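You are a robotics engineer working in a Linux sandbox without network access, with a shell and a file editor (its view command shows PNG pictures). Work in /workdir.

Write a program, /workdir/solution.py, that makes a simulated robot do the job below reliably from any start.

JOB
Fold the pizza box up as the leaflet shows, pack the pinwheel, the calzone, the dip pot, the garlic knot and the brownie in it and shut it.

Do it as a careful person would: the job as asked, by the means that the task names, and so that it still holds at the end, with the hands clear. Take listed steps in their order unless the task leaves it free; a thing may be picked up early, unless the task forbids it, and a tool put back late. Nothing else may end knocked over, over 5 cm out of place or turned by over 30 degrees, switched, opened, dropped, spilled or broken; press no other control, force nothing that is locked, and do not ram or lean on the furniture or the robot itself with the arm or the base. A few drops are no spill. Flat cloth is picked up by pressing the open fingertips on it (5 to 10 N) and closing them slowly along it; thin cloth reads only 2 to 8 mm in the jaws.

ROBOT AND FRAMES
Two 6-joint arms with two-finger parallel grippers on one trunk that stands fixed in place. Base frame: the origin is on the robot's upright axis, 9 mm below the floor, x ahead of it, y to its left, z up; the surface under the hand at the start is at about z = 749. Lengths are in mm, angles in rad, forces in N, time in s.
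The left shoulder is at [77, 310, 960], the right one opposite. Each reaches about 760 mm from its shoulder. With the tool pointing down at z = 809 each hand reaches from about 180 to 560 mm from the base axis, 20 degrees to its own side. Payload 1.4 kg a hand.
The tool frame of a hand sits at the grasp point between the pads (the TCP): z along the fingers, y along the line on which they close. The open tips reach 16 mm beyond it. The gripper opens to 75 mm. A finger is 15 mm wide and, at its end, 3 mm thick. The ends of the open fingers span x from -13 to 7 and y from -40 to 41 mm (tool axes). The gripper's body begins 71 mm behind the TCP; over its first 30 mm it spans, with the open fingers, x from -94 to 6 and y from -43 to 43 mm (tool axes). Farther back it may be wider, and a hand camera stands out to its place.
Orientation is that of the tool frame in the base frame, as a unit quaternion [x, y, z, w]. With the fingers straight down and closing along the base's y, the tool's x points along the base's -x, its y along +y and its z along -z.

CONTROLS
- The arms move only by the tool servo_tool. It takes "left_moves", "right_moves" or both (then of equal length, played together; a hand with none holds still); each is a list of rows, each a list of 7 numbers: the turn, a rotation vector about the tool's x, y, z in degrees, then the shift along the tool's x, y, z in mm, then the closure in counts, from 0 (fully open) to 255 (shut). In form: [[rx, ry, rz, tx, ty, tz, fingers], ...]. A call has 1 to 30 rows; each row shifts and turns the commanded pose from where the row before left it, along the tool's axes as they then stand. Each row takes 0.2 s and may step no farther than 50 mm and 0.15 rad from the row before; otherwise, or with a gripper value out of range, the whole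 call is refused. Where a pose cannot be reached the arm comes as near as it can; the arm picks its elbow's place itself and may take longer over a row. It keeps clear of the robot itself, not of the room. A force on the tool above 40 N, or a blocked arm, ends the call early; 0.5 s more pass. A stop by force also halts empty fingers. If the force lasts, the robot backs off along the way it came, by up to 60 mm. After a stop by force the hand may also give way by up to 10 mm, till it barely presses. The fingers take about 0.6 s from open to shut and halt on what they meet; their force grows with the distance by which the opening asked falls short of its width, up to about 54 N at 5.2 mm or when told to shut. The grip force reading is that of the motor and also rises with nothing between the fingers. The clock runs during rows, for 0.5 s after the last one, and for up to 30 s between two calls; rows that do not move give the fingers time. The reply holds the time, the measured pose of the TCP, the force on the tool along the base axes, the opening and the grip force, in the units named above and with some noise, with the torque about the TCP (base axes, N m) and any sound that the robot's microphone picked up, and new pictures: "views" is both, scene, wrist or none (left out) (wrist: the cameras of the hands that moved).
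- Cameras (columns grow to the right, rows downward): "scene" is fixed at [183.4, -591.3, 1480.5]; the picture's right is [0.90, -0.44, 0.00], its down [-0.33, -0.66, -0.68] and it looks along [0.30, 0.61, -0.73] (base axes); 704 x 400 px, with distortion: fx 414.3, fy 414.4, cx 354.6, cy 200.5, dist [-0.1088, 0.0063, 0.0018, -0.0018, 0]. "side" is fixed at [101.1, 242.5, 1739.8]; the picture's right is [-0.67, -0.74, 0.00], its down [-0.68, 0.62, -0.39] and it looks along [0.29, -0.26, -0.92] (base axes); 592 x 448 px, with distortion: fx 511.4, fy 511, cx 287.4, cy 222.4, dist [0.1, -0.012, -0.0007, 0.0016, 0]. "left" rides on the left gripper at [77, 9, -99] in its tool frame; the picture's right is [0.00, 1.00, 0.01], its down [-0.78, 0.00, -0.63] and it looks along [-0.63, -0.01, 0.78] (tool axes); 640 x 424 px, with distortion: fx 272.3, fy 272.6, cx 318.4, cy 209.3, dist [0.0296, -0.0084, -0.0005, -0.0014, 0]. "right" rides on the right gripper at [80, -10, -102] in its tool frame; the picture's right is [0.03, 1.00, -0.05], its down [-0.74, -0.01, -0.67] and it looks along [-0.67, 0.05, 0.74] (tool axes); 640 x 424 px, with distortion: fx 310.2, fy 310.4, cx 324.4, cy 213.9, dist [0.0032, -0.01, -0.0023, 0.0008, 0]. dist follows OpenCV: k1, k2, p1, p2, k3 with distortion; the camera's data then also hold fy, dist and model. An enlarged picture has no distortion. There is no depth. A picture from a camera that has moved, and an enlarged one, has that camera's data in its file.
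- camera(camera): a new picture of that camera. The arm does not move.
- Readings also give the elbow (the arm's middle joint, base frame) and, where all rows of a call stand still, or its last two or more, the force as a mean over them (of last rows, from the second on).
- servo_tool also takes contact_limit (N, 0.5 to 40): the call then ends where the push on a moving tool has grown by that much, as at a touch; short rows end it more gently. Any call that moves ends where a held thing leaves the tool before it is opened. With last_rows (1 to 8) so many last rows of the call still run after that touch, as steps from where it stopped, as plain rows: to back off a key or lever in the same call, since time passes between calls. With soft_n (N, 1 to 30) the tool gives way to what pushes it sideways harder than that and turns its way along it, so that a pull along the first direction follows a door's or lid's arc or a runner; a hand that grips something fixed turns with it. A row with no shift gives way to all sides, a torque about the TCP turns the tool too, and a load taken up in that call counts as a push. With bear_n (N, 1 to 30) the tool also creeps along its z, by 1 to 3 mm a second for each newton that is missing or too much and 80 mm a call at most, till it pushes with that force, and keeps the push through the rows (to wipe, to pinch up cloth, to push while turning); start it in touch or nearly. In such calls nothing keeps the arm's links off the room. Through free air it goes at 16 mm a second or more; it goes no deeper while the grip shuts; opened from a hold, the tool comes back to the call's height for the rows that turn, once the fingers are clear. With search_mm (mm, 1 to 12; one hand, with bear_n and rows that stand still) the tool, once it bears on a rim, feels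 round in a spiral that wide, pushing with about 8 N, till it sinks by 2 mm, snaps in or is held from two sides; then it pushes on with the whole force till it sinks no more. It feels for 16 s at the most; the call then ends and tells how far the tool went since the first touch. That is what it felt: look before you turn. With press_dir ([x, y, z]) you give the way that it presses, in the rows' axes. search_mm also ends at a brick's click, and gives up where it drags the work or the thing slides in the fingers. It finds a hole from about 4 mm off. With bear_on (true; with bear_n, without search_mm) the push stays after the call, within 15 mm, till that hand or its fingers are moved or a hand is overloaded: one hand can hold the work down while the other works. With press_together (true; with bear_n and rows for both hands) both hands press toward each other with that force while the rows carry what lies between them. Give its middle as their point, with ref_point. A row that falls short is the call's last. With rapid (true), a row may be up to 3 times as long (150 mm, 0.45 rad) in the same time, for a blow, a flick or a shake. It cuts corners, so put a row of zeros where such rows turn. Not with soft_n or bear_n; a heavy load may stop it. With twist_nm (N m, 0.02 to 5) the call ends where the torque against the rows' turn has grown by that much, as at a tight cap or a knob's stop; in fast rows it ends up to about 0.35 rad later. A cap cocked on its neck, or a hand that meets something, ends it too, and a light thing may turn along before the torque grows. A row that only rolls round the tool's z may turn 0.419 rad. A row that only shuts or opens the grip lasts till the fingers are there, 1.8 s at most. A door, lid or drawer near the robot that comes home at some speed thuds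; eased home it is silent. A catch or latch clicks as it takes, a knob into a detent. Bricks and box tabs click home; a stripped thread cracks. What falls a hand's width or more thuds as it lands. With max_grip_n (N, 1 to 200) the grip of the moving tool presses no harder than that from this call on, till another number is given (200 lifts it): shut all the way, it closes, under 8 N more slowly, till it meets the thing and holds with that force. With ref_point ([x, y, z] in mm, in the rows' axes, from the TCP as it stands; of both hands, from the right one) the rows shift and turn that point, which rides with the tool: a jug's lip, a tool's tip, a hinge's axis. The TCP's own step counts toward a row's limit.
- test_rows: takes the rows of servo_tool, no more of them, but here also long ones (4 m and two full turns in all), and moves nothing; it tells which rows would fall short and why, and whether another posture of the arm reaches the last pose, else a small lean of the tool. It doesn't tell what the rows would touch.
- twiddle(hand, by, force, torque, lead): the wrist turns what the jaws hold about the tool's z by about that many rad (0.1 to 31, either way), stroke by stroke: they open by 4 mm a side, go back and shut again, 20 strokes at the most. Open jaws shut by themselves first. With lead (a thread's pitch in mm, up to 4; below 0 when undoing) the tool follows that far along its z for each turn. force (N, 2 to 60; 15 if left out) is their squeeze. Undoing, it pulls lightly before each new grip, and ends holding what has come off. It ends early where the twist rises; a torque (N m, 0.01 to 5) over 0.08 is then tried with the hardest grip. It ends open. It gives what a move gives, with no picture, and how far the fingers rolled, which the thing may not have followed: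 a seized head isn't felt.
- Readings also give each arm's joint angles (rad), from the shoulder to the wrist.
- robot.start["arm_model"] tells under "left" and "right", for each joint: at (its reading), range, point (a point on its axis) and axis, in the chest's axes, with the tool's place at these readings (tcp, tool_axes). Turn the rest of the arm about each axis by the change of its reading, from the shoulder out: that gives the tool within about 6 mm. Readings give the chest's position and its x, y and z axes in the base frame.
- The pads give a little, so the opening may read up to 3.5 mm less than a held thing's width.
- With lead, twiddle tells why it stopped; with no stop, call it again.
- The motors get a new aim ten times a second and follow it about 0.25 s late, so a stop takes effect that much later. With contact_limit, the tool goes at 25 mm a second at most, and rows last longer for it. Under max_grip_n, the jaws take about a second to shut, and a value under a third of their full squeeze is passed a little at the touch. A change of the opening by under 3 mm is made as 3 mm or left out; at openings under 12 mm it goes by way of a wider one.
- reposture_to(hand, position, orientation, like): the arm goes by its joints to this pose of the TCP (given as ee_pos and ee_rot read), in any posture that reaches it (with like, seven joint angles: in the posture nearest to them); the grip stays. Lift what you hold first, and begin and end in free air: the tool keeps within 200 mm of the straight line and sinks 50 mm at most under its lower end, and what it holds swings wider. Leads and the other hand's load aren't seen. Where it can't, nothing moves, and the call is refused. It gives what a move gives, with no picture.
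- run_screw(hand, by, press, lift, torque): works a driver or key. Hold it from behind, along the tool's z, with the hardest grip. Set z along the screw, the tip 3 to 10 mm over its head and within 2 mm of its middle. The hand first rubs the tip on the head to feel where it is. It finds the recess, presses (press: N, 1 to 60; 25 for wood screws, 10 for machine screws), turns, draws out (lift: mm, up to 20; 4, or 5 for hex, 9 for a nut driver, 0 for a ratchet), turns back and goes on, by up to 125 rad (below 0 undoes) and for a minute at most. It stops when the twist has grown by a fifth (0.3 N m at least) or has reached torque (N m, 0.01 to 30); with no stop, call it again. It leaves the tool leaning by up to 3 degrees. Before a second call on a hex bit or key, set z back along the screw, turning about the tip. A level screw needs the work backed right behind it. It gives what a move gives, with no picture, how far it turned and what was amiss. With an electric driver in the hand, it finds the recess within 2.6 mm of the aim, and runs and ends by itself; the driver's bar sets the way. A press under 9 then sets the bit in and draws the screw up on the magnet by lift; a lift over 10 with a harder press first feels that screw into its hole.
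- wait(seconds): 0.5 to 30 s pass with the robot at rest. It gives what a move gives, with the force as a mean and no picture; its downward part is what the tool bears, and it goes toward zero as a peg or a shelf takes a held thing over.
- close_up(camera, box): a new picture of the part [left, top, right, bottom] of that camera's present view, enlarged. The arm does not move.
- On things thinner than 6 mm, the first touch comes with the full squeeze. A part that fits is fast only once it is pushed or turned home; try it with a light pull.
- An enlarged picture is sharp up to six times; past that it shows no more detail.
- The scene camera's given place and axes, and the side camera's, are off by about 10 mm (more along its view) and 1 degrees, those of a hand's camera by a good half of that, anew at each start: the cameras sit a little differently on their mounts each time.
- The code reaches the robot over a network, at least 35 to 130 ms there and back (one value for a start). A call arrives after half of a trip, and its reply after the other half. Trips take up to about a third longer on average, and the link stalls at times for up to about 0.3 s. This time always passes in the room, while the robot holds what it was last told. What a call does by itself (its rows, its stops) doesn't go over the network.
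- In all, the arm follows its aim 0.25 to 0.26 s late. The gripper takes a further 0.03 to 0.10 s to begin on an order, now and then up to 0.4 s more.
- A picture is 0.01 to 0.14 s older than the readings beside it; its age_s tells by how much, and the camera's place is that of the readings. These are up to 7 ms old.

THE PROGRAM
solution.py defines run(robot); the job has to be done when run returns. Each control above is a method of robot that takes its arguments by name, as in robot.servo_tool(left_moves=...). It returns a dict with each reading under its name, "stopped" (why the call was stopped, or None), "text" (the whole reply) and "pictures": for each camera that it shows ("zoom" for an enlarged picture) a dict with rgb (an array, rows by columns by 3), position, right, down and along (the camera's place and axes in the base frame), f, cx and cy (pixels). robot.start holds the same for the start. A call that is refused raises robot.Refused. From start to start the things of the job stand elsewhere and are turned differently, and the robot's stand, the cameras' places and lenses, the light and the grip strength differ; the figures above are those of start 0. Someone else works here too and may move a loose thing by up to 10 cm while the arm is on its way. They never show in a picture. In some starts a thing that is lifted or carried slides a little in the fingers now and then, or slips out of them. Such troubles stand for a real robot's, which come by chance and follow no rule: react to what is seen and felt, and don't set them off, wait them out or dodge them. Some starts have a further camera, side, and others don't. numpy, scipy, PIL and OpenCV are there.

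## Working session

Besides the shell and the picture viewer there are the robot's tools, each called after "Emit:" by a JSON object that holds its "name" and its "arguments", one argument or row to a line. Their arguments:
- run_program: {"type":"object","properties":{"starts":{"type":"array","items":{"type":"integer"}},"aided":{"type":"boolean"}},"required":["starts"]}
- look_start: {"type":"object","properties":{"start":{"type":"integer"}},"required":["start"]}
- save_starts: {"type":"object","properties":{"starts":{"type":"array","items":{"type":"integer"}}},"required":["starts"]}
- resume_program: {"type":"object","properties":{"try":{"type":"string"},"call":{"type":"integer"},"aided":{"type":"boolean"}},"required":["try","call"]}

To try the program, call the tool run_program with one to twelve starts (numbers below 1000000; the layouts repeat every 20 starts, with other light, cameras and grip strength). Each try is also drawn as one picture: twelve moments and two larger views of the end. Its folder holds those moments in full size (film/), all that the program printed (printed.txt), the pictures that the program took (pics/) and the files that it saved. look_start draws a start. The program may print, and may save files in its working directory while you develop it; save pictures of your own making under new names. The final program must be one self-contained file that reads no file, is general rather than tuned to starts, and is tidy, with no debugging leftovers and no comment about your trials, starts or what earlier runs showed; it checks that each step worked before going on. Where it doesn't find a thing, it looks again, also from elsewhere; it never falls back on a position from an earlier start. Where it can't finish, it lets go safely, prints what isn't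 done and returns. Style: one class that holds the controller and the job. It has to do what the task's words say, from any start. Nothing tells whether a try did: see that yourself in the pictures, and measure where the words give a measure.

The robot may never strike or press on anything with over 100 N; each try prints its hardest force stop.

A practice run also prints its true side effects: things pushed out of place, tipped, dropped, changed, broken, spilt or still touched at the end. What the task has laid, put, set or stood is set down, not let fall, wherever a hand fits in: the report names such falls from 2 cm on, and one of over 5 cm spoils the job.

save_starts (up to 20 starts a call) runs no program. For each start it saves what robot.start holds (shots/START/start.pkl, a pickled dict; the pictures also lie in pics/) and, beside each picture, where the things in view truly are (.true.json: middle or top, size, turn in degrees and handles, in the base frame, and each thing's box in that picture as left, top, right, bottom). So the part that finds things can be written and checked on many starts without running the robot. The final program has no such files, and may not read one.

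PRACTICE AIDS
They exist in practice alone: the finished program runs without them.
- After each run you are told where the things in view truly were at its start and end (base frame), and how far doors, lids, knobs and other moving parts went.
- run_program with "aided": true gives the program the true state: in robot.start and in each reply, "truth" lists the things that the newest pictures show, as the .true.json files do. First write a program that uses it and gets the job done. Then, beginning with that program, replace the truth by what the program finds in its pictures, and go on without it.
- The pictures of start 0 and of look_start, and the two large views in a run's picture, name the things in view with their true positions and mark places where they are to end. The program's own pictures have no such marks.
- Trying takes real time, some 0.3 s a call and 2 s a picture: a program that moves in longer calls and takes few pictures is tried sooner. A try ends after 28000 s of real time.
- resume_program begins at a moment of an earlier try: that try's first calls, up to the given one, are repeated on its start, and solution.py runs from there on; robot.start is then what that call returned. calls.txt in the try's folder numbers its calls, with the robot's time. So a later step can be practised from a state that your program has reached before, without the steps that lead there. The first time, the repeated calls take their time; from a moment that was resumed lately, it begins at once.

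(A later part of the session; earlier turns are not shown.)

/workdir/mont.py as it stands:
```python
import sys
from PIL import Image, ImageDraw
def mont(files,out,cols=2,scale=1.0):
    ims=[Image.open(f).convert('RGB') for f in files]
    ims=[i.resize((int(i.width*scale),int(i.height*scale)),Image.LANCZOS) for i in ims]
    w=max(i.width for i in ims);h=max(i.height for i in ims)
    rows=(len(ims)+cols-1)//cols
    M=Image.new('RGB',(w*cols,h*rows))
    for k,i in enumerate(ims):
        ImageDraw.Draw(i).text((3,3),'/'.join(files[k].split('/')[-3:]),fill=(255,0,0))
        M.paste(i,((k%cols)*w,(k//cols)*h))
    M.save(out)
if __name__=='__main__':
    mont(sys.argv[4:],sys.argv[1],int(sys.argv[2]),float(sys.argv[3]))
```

View /workdir/pics/m1.png

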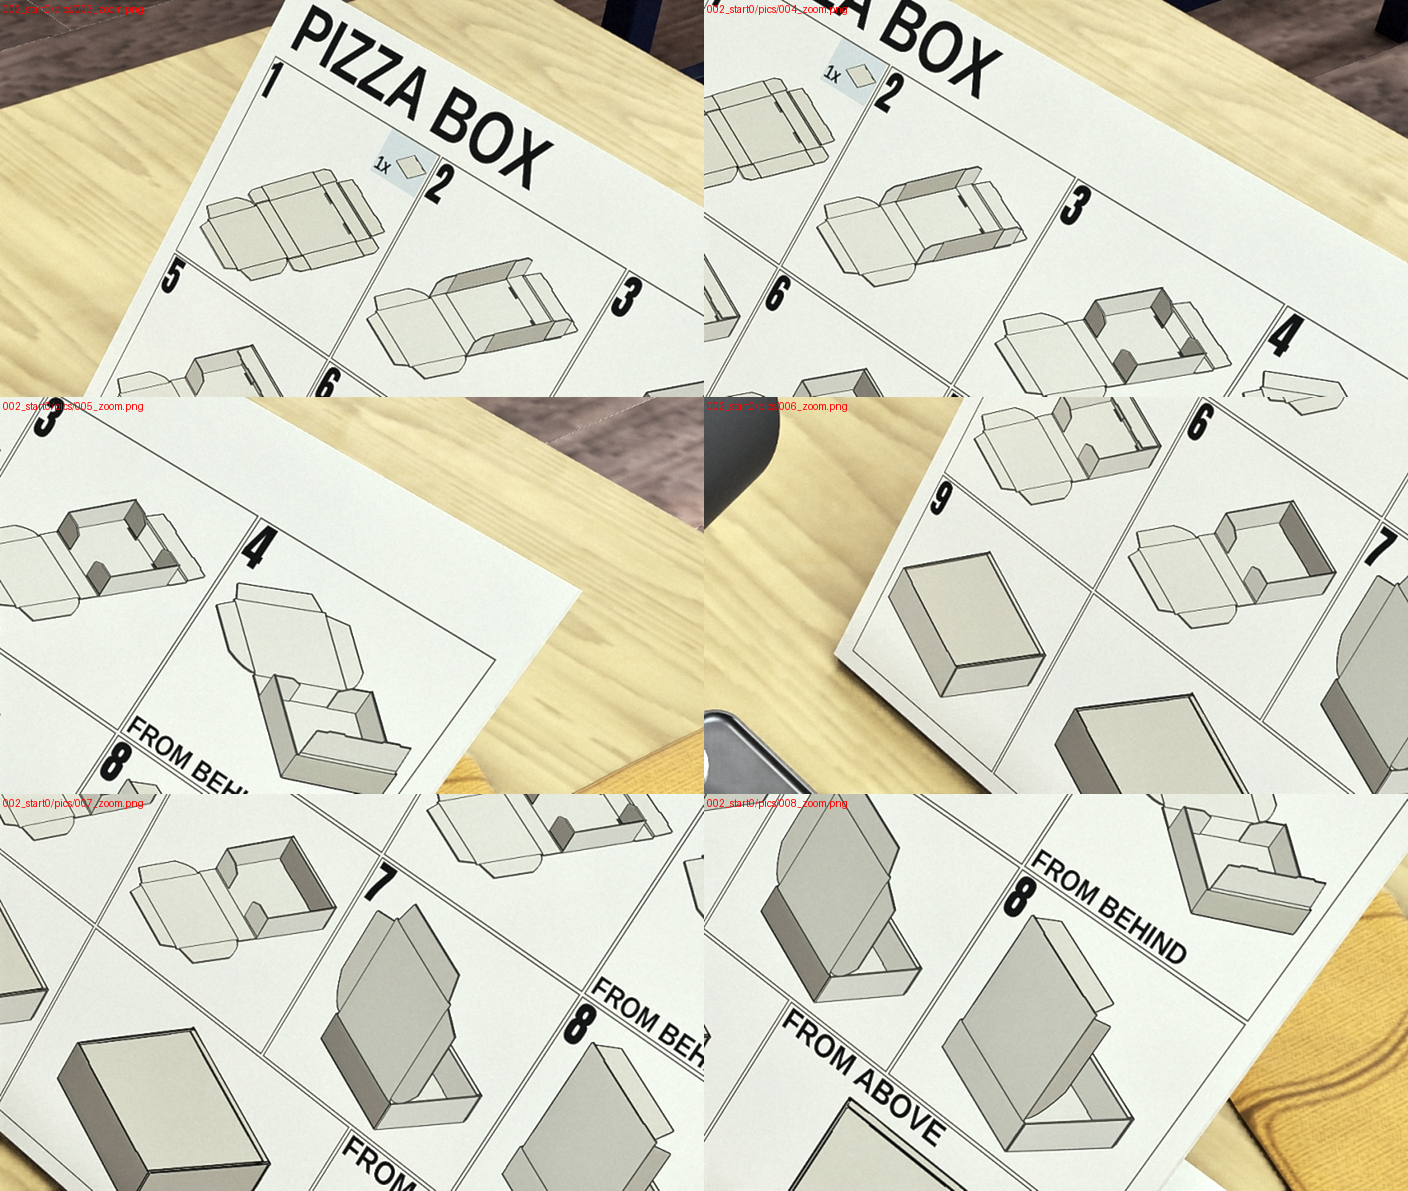

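View /workdir/pics/m2.png

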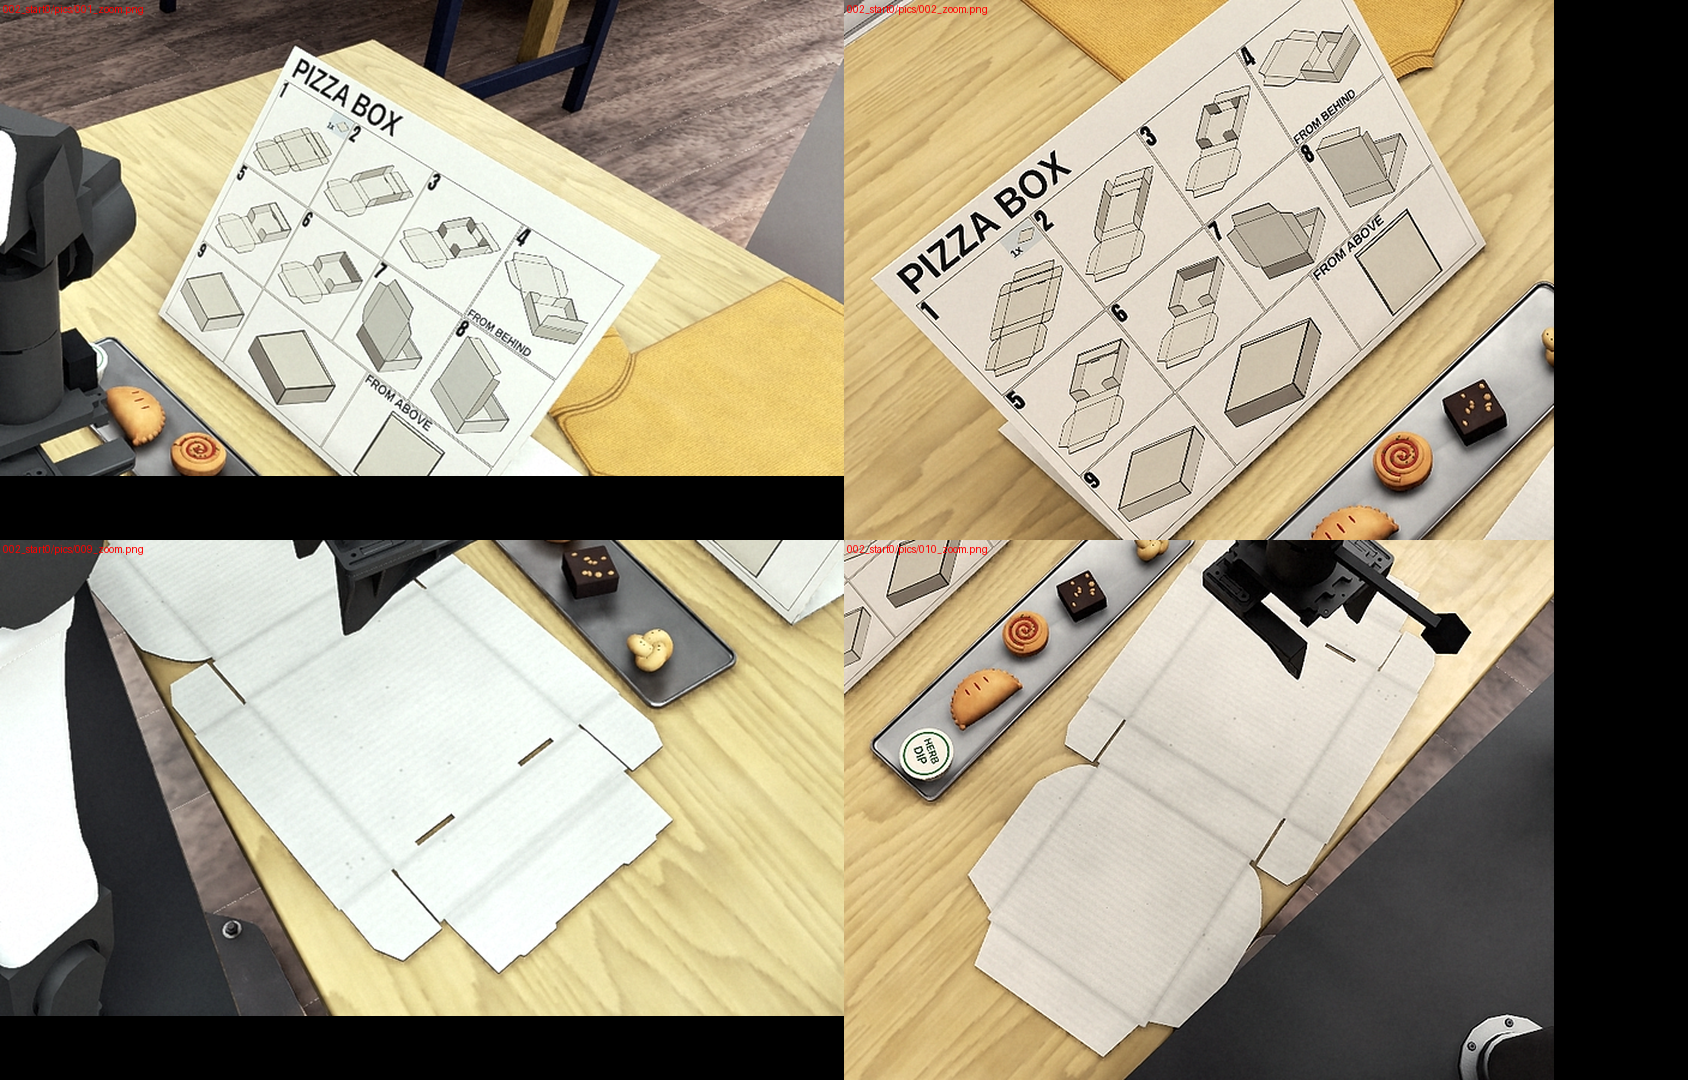

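View /workdir/runs/002_start0/film.png

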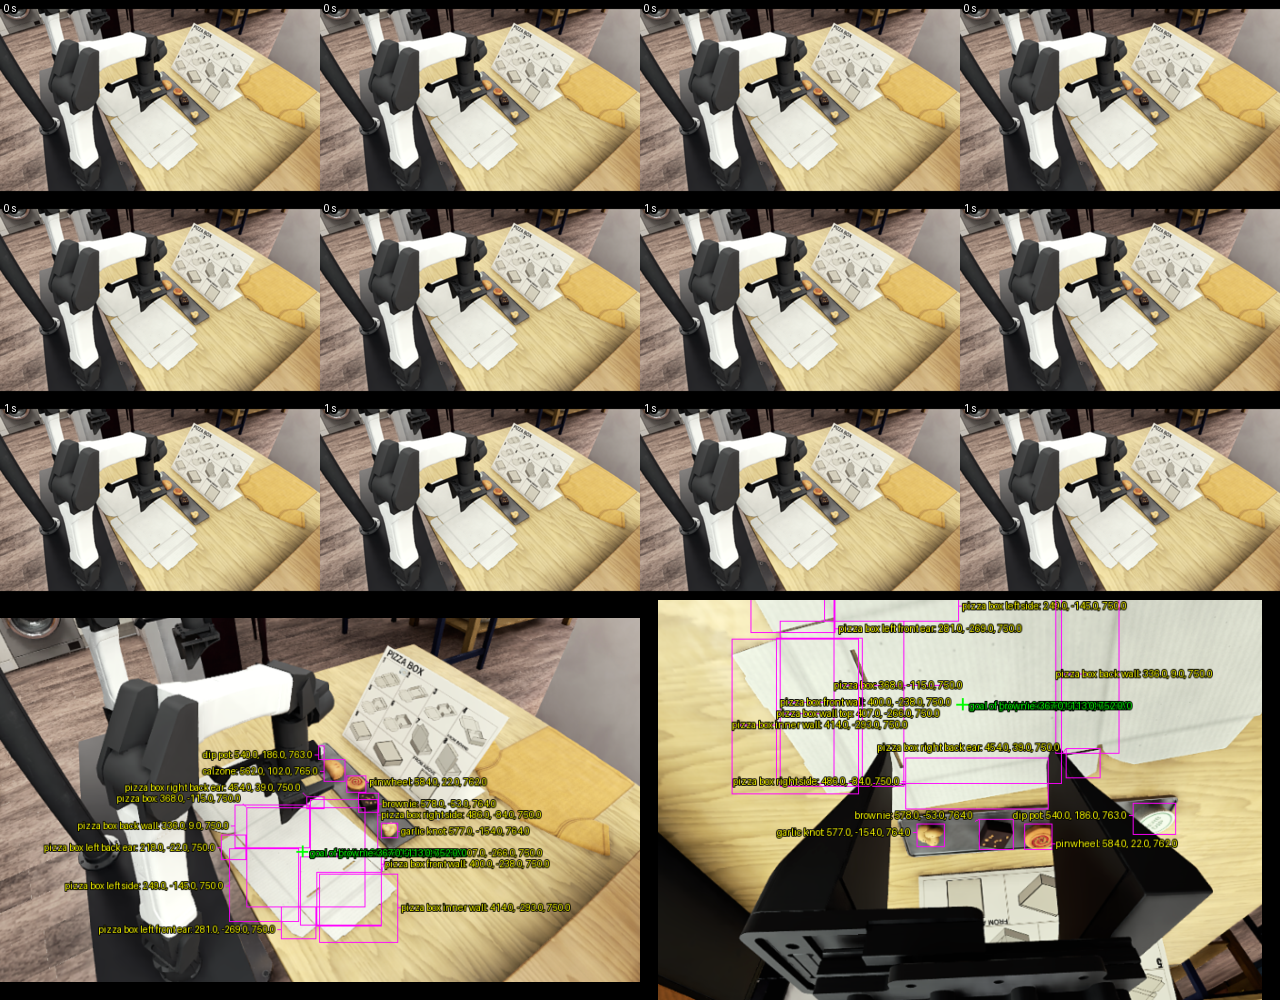

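```bash
cd /workdir; python3 mont.py pics/m1.png 3 0.85 shots/{0,1,2,3,4,5,6,7,8,9,10,11}/pics/000_scene.png; python3 mont.py pics/m2.png 4 0.75 shots/{0,1,2,3,4,5,6,7,8,9,10,11,12,13,14,15,16,17,18,19}/pics/000_side.png
python3 - <<'E'
import pickle,json,glob,numpy as np
for s in range(20):
    st=pickle.load(open(f'shots/{s}/start.pkl','rb'))
    T={}
    for f in glob.glob(f'shots/{s}/pics/*.true.json'):
        for t in json.load(open(f))['things']: T[t['name']]=t
    b=T['pizza box']
    print(s,b['centre'],b['size'],b['yaw'],b['foot_top_z'],list(st['pictures']),st['pictures']['scene']['position'],st['pictures']['side']['position'],st['left_ee_pos'],st['right_ee_pos'])
    print('    ',[(n,T[n]['centre'][:2],T[n]['size'],T[n]['yaw']) for n in ['pinwheel','calzone','dip pot','garlic knot','brownie'] if n in T])
    print('    ',len(T),[n for n in T if 'lid' in n or 'flap' in n])
E
```

```text
0 [368.0, -115.0, 750.0] [193.0, 203.0, 3.0] 14.0 [749.0, 752.0] ['scene', 'right', 'left', 'side'] [ 183.4 -591.3 1480.5] [ 101.1  242.5 1739.8] [267.7, 453.7, 1007.8] [308.4, -123.7, 960.1]
     [('pinwheel', [584.0, 22.0], [51.0, 51.0, 19.0], -78.0), ('calzone', [562.0, 102.0], [78.0, 46.0, 23.0], -93.0), ('dip pot', [540.0, 186.0], [55.0, 55.0, 21.0], 161.0), ('garlic knot', [577.0, -154.0], [39.0, 39.0, 23.0], -28.0), ('brownie', [578.0, -53.0], [41.0, 41.0, 22.0], 168.0)]
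     16 []
1 [339.0, -169.0, 741.0] [193.0, 203.0, 3.0] 5.0 [739.0, 742.0] ['scene', 'right', 'left', 'side'] [ 263.7 -732.8 1379.8] [ 138.9  135.5 1797.5] [361.2, 471.9, 952.1] [324.5, -225.6, 987.8]
     [('pinwheel', [559.0, -52.0], [54.0, 54.0, 19.0], 37.0), ('calzone', [573.0, 32.0], [70.0, 41.0, 25.0], -120.0), ('dip pot', [563.0, 113.0], [53.0, 53.0, 22.0], 114.0), ('garlic knot', [559.0, -190.0], [44.0, 44.0, 22.0], 51.0), ('brownie', [584.0, -114.0], [46.0, 46.0, 21.0], -158.0)]
     16 []
2 [340.0, 48.0, 750.0] [193.0, 203.0, 3.0] 16.0 [748.0, 751.0] ['scene', 'right', 'left', 'side'] [ 323.1 -547.1 1398.8] [ 230.3  129.2 1749.6] [291.1, 163.5, 1023.4] [266.8, -57.9, 991.9]
     [('pinwheel', [560.0, 58.0], [51.0, 51.0, 18.0], -17.0), ('calzone', [542.0, 135.0], [74.0, 43.0, 23.0], -107.0), ('dip pot', [534.0, 264.0], [50.0, 50.0, 21.0], 129.0), ('garlic knot', [565.0, -23.0], [39.0, 39.0, 26.0], 177.0), ('brownie', [568.0, -94.0], [43.0, 43.0, 22.0], 126.0)]
     16 ['pizza box lid']
3 [312.0, -59.0, 732.0] [193.0, 203.0, 3.0] 7.0 [731.0, 734.0] ['scene', 'right', 'left', 'side'] [1275.9  524.4 1605. ] [ 218.9  169.3 1766.1] [346.8, 494.4, 944.2] [327.3, -219.8, 967.5]
     [('pinwheel', [555.0, -39.0], [52.0, 52.0, 19.0], 19.0), ('calzone', [555.0, 29.0], [77.0, 45.0, 23.0], 27.0), ('dip pot', [585.0, 98.0], [51.0, 51.0, 21.0], -81.0), ('garlic knot', [532.0, -184.0], [45.0, 45.0, 25.0], 153.0), ('brownie', [556.0, -121.0], [43.0, 43.0, 21.0], 123.0)]
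     16 ['pizza box lid flap', 'pizza box right lid wing']
4 [344.0, -75.0, 744.0] [193.0, 203.0, 3.0] 3.0 [742.0, 745.0] ['scene', 'right', 'left', 'side'] [ 851.6  366.5 1607.2] [ 311.1  138.5 1778.4] [369.0, 457.7, 953.6] [316.8, -237.3, 978.0]
     [('pinwheel', [575.0, 39.0], [54.0, 54.0, 19.0], 5.0), ('calzone', [559.0, -47.0], [77.0, 46.0, 22.0], -98.0), ('dip pot', [587.0, -142.0], [53.0, 53.0, 22.0], -87.0), ('garlic knot', [561.0, -227.0], [39.0, 39.0, 24.0], -171.0), ('brownie', [565.0, -312.0], [41.0, 41.0, 24.0], -118.0)]
     16 ['pizza box lid flap', 'pizza box right lid wing']
5 [319.0, -13.0, 743.0] [193.0, 203.0, 3.0] 2.0 [742.0, 745.0] ['scene', 'right', 'left', 'side'] [ 803.4 -108.9 1552.1] [ 175.  -154.7 1677. ] [307.2, 131.5, 952.6] [309.1, -120.3, 952.8]
     [('pinwheel', [537.0, 182.0], [48.0, 48.0, 19.0], -94.0), ('calzone', [544.0, 102.0], [75.0, 44.0, 24.0], 160.0), ('dip pot', [545.0, -138.0], [48.0, 48.0, 20.0], 140.0), ('garlic knot', [526.0, -40.0], [39.0, 39.0, 26.0], 19.0), ('brownie', [557.0, 39.0], [43.0, 43.0, 24.0], 166.0)]
     16 ['pizza box lid']
6 [322.0, -16.0, 748.0] [193.0, 203.0, 3.0] 9.0 [746.0, 749.0] ['scene', 'right', 'left', 'side'] [ 206.1 -540.6 1433.9] [ 261.8   37.7 1734.5] [323.3, 233.8, 955.5] [255.3, -89.6, 1006.2]
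     [('pinwheel', [603.0, -59.0], [51.0, 51.0, 19.0], -176.0), ('calzone', [522.0, 191.0], [77.0, 45.0, 23.0], 177.0), ('dip pot', [556.0, 117.0], [54.0, 54.0, 20.0], -125.0), ('garlic knot', [558.0, 48.0], [45.0, 45.0, 22.0], -120.0), ('brownie', [524.0, 278.0], [45.0, 45.0, 21.0], -74.0)]
     16 ['pizza box lid', 'pizza box right lid wing', 'pizza box lid flap', 'pizza box left lid wing']
7 [386.0, -83.0, 740.0] [193.0, 203.0, 3.0] 7.0 [738.0, 741.0] ['scene', 'right', 'left', 'side'] [ 940.8   29.6 1519.8] [ 266.7  -21.9 1707.5] [306.4, 127.9, 971.8] [309.5, -119.8, 949.2]
     [('pinwheel', [600.0, 184.0], [52.0, 52.0, 19.0], -176.0), ('calzone', [612.0, 118.0], [79.0, 47.0, 25.0], 172.0), ('dip pot', [587.0, -102.0], [48.0, 48.0, 22.0], -140.0), ('garlic knot', [599.0, -34.0], [39.0, 39.0, 26.0], -100.0), ('brownie', [594.0, 47.0], [44.0, 44.0, 24.0], 64.0)]
     16 ['pizza box lid', 'pizza box left lid wing']
8 [290.0, -203.0, 733.0] [193.0, 203.0, 3.0] -6.0 [732.0, 735.0] ['scene', 'right', 'left', 'side'] [ 737.1 -497.4 1590.3] [ 184.9   51.5 1853.2] [332.1, 513.0, 944.3] [288.9, -164.0, 1017.6]
     [('pinwheel', [522.0, -76.0], [47.0, 47.0, 19.0], 143.0), ('calzone', [550.0, 113.0], [75.0, 44.0, 25.0], -36.0), ('dip pot', [543.0, 42.0], [51.0, 51.0, 21.0], 141.0), ('garlic knot', [513.0, -22.0], [40.0, 40.0, 24.0], -26.0), ('brownie', [537.0, 229.0], [47.0, 47.0, 23.0], -3.0)]
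     16 []
9 [328.0, -105.0, 750.0] [193.0, 203.0, 3.0] -16.0 [748.0, 751.0] ['scene', 'right', 'left', 'side'] [ 733.1  777.5 1820.2] [ 266.7  327.8 1730.3] [283.2, 428.4, 956.4] [323.9, -224.7, 958.4]
     [('pinwheel', [569.0, 94.0], [53.0, 53.0, 20.0], -86.0), ('calzone', [565.0, 13.0], [76.0, 45.0, 23.0], 128.0), ('dip pot', [566.0, -71.0], [48.0, 48.0, 21.0], 17.0), ('garlic knot', [534.0, -223.0], [43.0, 43.0, 25.0], 0.0), ('brownie', [553.0, -143.0], [41.0, 41.0, 21.0], 127.0)]
     16 ['pizza box lid flap']
10 [437.0, -101.0, 738.0] [193.0, 203.0, 3.0] 6.0 [736.0, 739.0] ['scene', 'right', 'left', 'side'] [ 229.9 -994.9 1485.6] [ 260.7  151.  1684. ] [302.1, 150.5, 985.6] [295.3, -156.9, 995.6]
     [('pinwheel', [641.0, 40.0], [49.0, 49.0, 19.0], 118.0), ('calzone', [637.0, 119.0], [78.0, 46.0, 23.0], -124.0), ('dip pot', [636.0, -41.0], [48.0, 48.0, 22.0], 35.0), ('garlic knot', [662.0, -129.0], [39.0, 39.0, 23.0], 130.0), ('brownie', [594.0, 212.0], [42.0, 42.0, 21.0], -63.0)]
     16 ['pizza box left lid wing', 'pizza box lid', 'pizza box lid flap']
11 [371.0, -123.0, 739.0] [193.0, 203.0, 3.0] -12.0 [738.0, 741.0] ['scene', 'right', 'left', 'side'] [ 963.6  129.9 1617.5] [ 123.6   90.9 1739.2] [374.1, 449.5, 950.1] [328.5, -222.7, 1007.8]
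     [('pinwheel', [600.0, -138.0], [48.0, 48.0, 20.0], -144.0), ('calzone', [628.0, -80.0], [78.0, 46.0, 22.0], -29.0), ('dip pot', [645.0, -12.0], [53.0, 53.0, 23.0], -134.0), ('garlic knot', [596.0, -296.0], [45.0, 45.0, 26.0], -2.0), ('brownie', [611.0, -204.0], [45.0, 45.0, 21.0], 30.0)]
     16 ['pizza box lid flap']
12 [275.0, -63.0, 745.0] [193.0, 203.0, 3.0] -4.0 [743.0, 746.0] ['scene', 'right', 'left', 'side'] [ 133.6  705.5 1316.3] [ 165.8  -89.4 1715.9] [266.1, 54.8, 991.1] [318.0, -235.4, 1014.5]
     [('pinwheel', [514.0, -85.0], [48.0, 48.0, 19.0], -29.0), ('calzone', [533.0, -18.0], [76.0, 45.0, 22.0], 150.0), ('dip pot', [464.0, -151.0], [49.0, 49.0, 21.0], -106.0), ('garlic knot', [445.0, -217.0], [44.0, 44.0, 22.0], 126.0), ('brownie', [545.0, 72.0], [45.0, 45.0, 21.0], -62.0)]
     16 ['pizza box lid', 'pizza box left lid wing']
13 [389.0, 25.0, 745.0] [193.0, 203.0, 3.0] 9.0 [743.0, 746.0] ['scene', 'right', 'left', 'side'] [1025.3  534.2 1523.4] [ 255.8  -64.4 1880.6] [283.3, 567.3, 954.7] [358.7, -474.7, 954.6]
     [('pinwheel', [646.0, -25.0], [47.0, 47.0, 20.0], -138.0), ('calzone', [580.0, 199.0], [72.0, 42.0, 23.0], 164.0), ('dip pot', [587.0, 104.0], [55.0, 55.0, 22.0], -101.0), ('garlic knot', [633.0, 52.0], [40.0, 40.0, 24.0], -48.0), ('brownie', [560.0, 283.0], [44.0, 44.0, 21.0], 170.0)]
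     16 ['pizza box lid flap', 'pizza box lid', 'pizza box left lid wing', 'pizza box right lid wing']
14 [294.0, -97.0, 735.0] [193.0, 203.0, 3.0] 11.0 [734.0, 737.0] ['scene', 'right', 'left', 'side'] [ 832.1  428.6 1444.9] [ 191.4  -57.2 1797. ] [258.7, 79.3, 986.0] [233.1, -489.6, 967.1]
     [('pinwheel', [560.0, 109.0], [52.0, 52.0, 21.0], 129.0), ('calzone', [557.0, 18.0], [72.0, 42.0, 25.0], -113.0), ('dip pot', [568.0, -55.0], [53.0, 53.0, 20.0], 19.0), ('garlic knot', [525.0, -136.0], [44.0, 44.0, 25.0], 51.0), ('brownie', [540.0, -224.0], [45.0, 45.0, 23.0], 77.0)]
     16 ['pizza box lid', 'pizza box left lid wing', 'pizza box right lid wing', 'pizza box lid flap']
15 [303.0, -4.0, 740.0] [193.0, 203.0, 3.0] -21.0 [739.0, 742.0] ['scene', 'right', 'left', 'side'] [ 440.2  755.6 1374.2] [ 188.9  -35.8 1716.5] [356.2, 178.7, 950.9] [379.0, -191.3, 949.6]
     [('pinwheel', [545.0, -19.0], [52.0, 52.0, 18.0], 53.0), ('calzone', [557.0, 51.0], [75.0, 44.0, 25.0], -141.0), ('dip pot', [584.0, 169.0], [54.0, 54.0, 22.0], 148.0), ('garlic knot', [546.0, -86.0], [43.0, 43.0, 24.0], 139.0), ('brownie', [505.0, -160.0], [46.0, 46.0, 21.0], -36.0)]
     16 ['pizza box lid', 'pizza box left lid wing', 'pizza box right lid wing']
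16 [371.0, -33.0, 734.0] [193.0, 203.0, 3.0] 22.0 [733.0, 736.0] ['scene', 'right', 'left', 'side'] [ 788.8  361.3 1552.7] [  72.7  -33.5 1661.7] [307.6, 133.8, 979.8] [379.6, -180.0, 943.9]
     [('pinwheel', [579.0, -18.0], [54.0, 54.0, 20.0], -40.0), ('calzone', [598.0, -105.0], [78.0, 46.0, 22.0], 167.0), ('dip pot', [597.0, -187.0], [53.0, 53.0, 22.0], 141.0), ('garlic knot', [563.0, 47.0], [39.0, 39.0, 25.0], 42.0), ('brownie', [553.0, 109.0], [43.0, 43.0, 23.0], 108.0)]
     16 ['pizza box lid']
17 [318.0, -88.0, 743.0] [193.0, 203.0, 3.0] 9.0 [741.0, 744.0] ['scene', 'right', 'left', 'side'] [ 154.9 -651.7 1350. ] [ 163.1   24.2 1705.5] [299.4, 150.4, 1020.6] [305.2, -128.8, 952.4]
     [('pinwheel', [575.0, 180.0], [51.0, 51.0, 20.0], -11.0), ('calzone', [586.0, 101.0], [77.0, 45.0, 23.0], -172.0), ('dip pot', [591.0, 16.0], [54.0, 54.0, 22.0], -133.0), ('garlic knot', [577.0, -58.0], [41.0, 41.0, 23.0], 151.0), ('brownie', [587.0, -131.0], [47.0, 47.0, 24.0], 176.0)]
     16 ['pizza box lid']
18 [383.0, -59.0, 747.0] [193.0, 203.0, 3.0] 12.0 [746.0, 749.0] ['scene', 'right', 'left', 'side'] [ 165.2  561.1 1496.7] [ 159.2  -88.1 2062.3] [306.6, 137.8, 1003.5] [306.6, -137.1, 956.1]
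     [('pinwheel', [586.0, -40.0], [50.0, 50.0, 20.0], 178.0), ('calzone', [582.0, 59.0], [75.0, 44.0, 22.0], -97.0), ('dip pot', [580.0, 137.0], [52.0, 52.0, 21.0], -97.0), ('garlic knot', [595.0, -198.0], [40.0, 40.0, 25.0], -100.0), ('brownie', [593.0, -118.0], [42.0, 42.0, 21.0], 112.0)]
     16 ['pizza box lid', 'pizza box left lid wing']
19 [330.0, -159.0, 748.0] [193.0, 203.0, 3.0] 6.0 [747.0, 750.0] ['scene', 'right', 'left', 'side'] [  116.  -1021.4  1534.7] [ 207.8   52.4 1794.8] [280.7, 425.4, 954.3] [351.7, -180.1, 957.6]
     [('pinwheel', [543.0, -196.0], [53.0, 53.0, 20.0], 123.0), ('calzone', [538.0, 80.0], [71.0, 42.0, 22.0], -42.0), ('dip pot', [509.0, -31.0], [55.0, 55.0, 22.0], -71.0), ('garlic knot', [511.0, -106.0], [42.0, 42.0, 24.0], -92.0), ('brownie', [510.0, 176.0], [46.0, 46.0, 24.0], 97.0)]
     16 []
```

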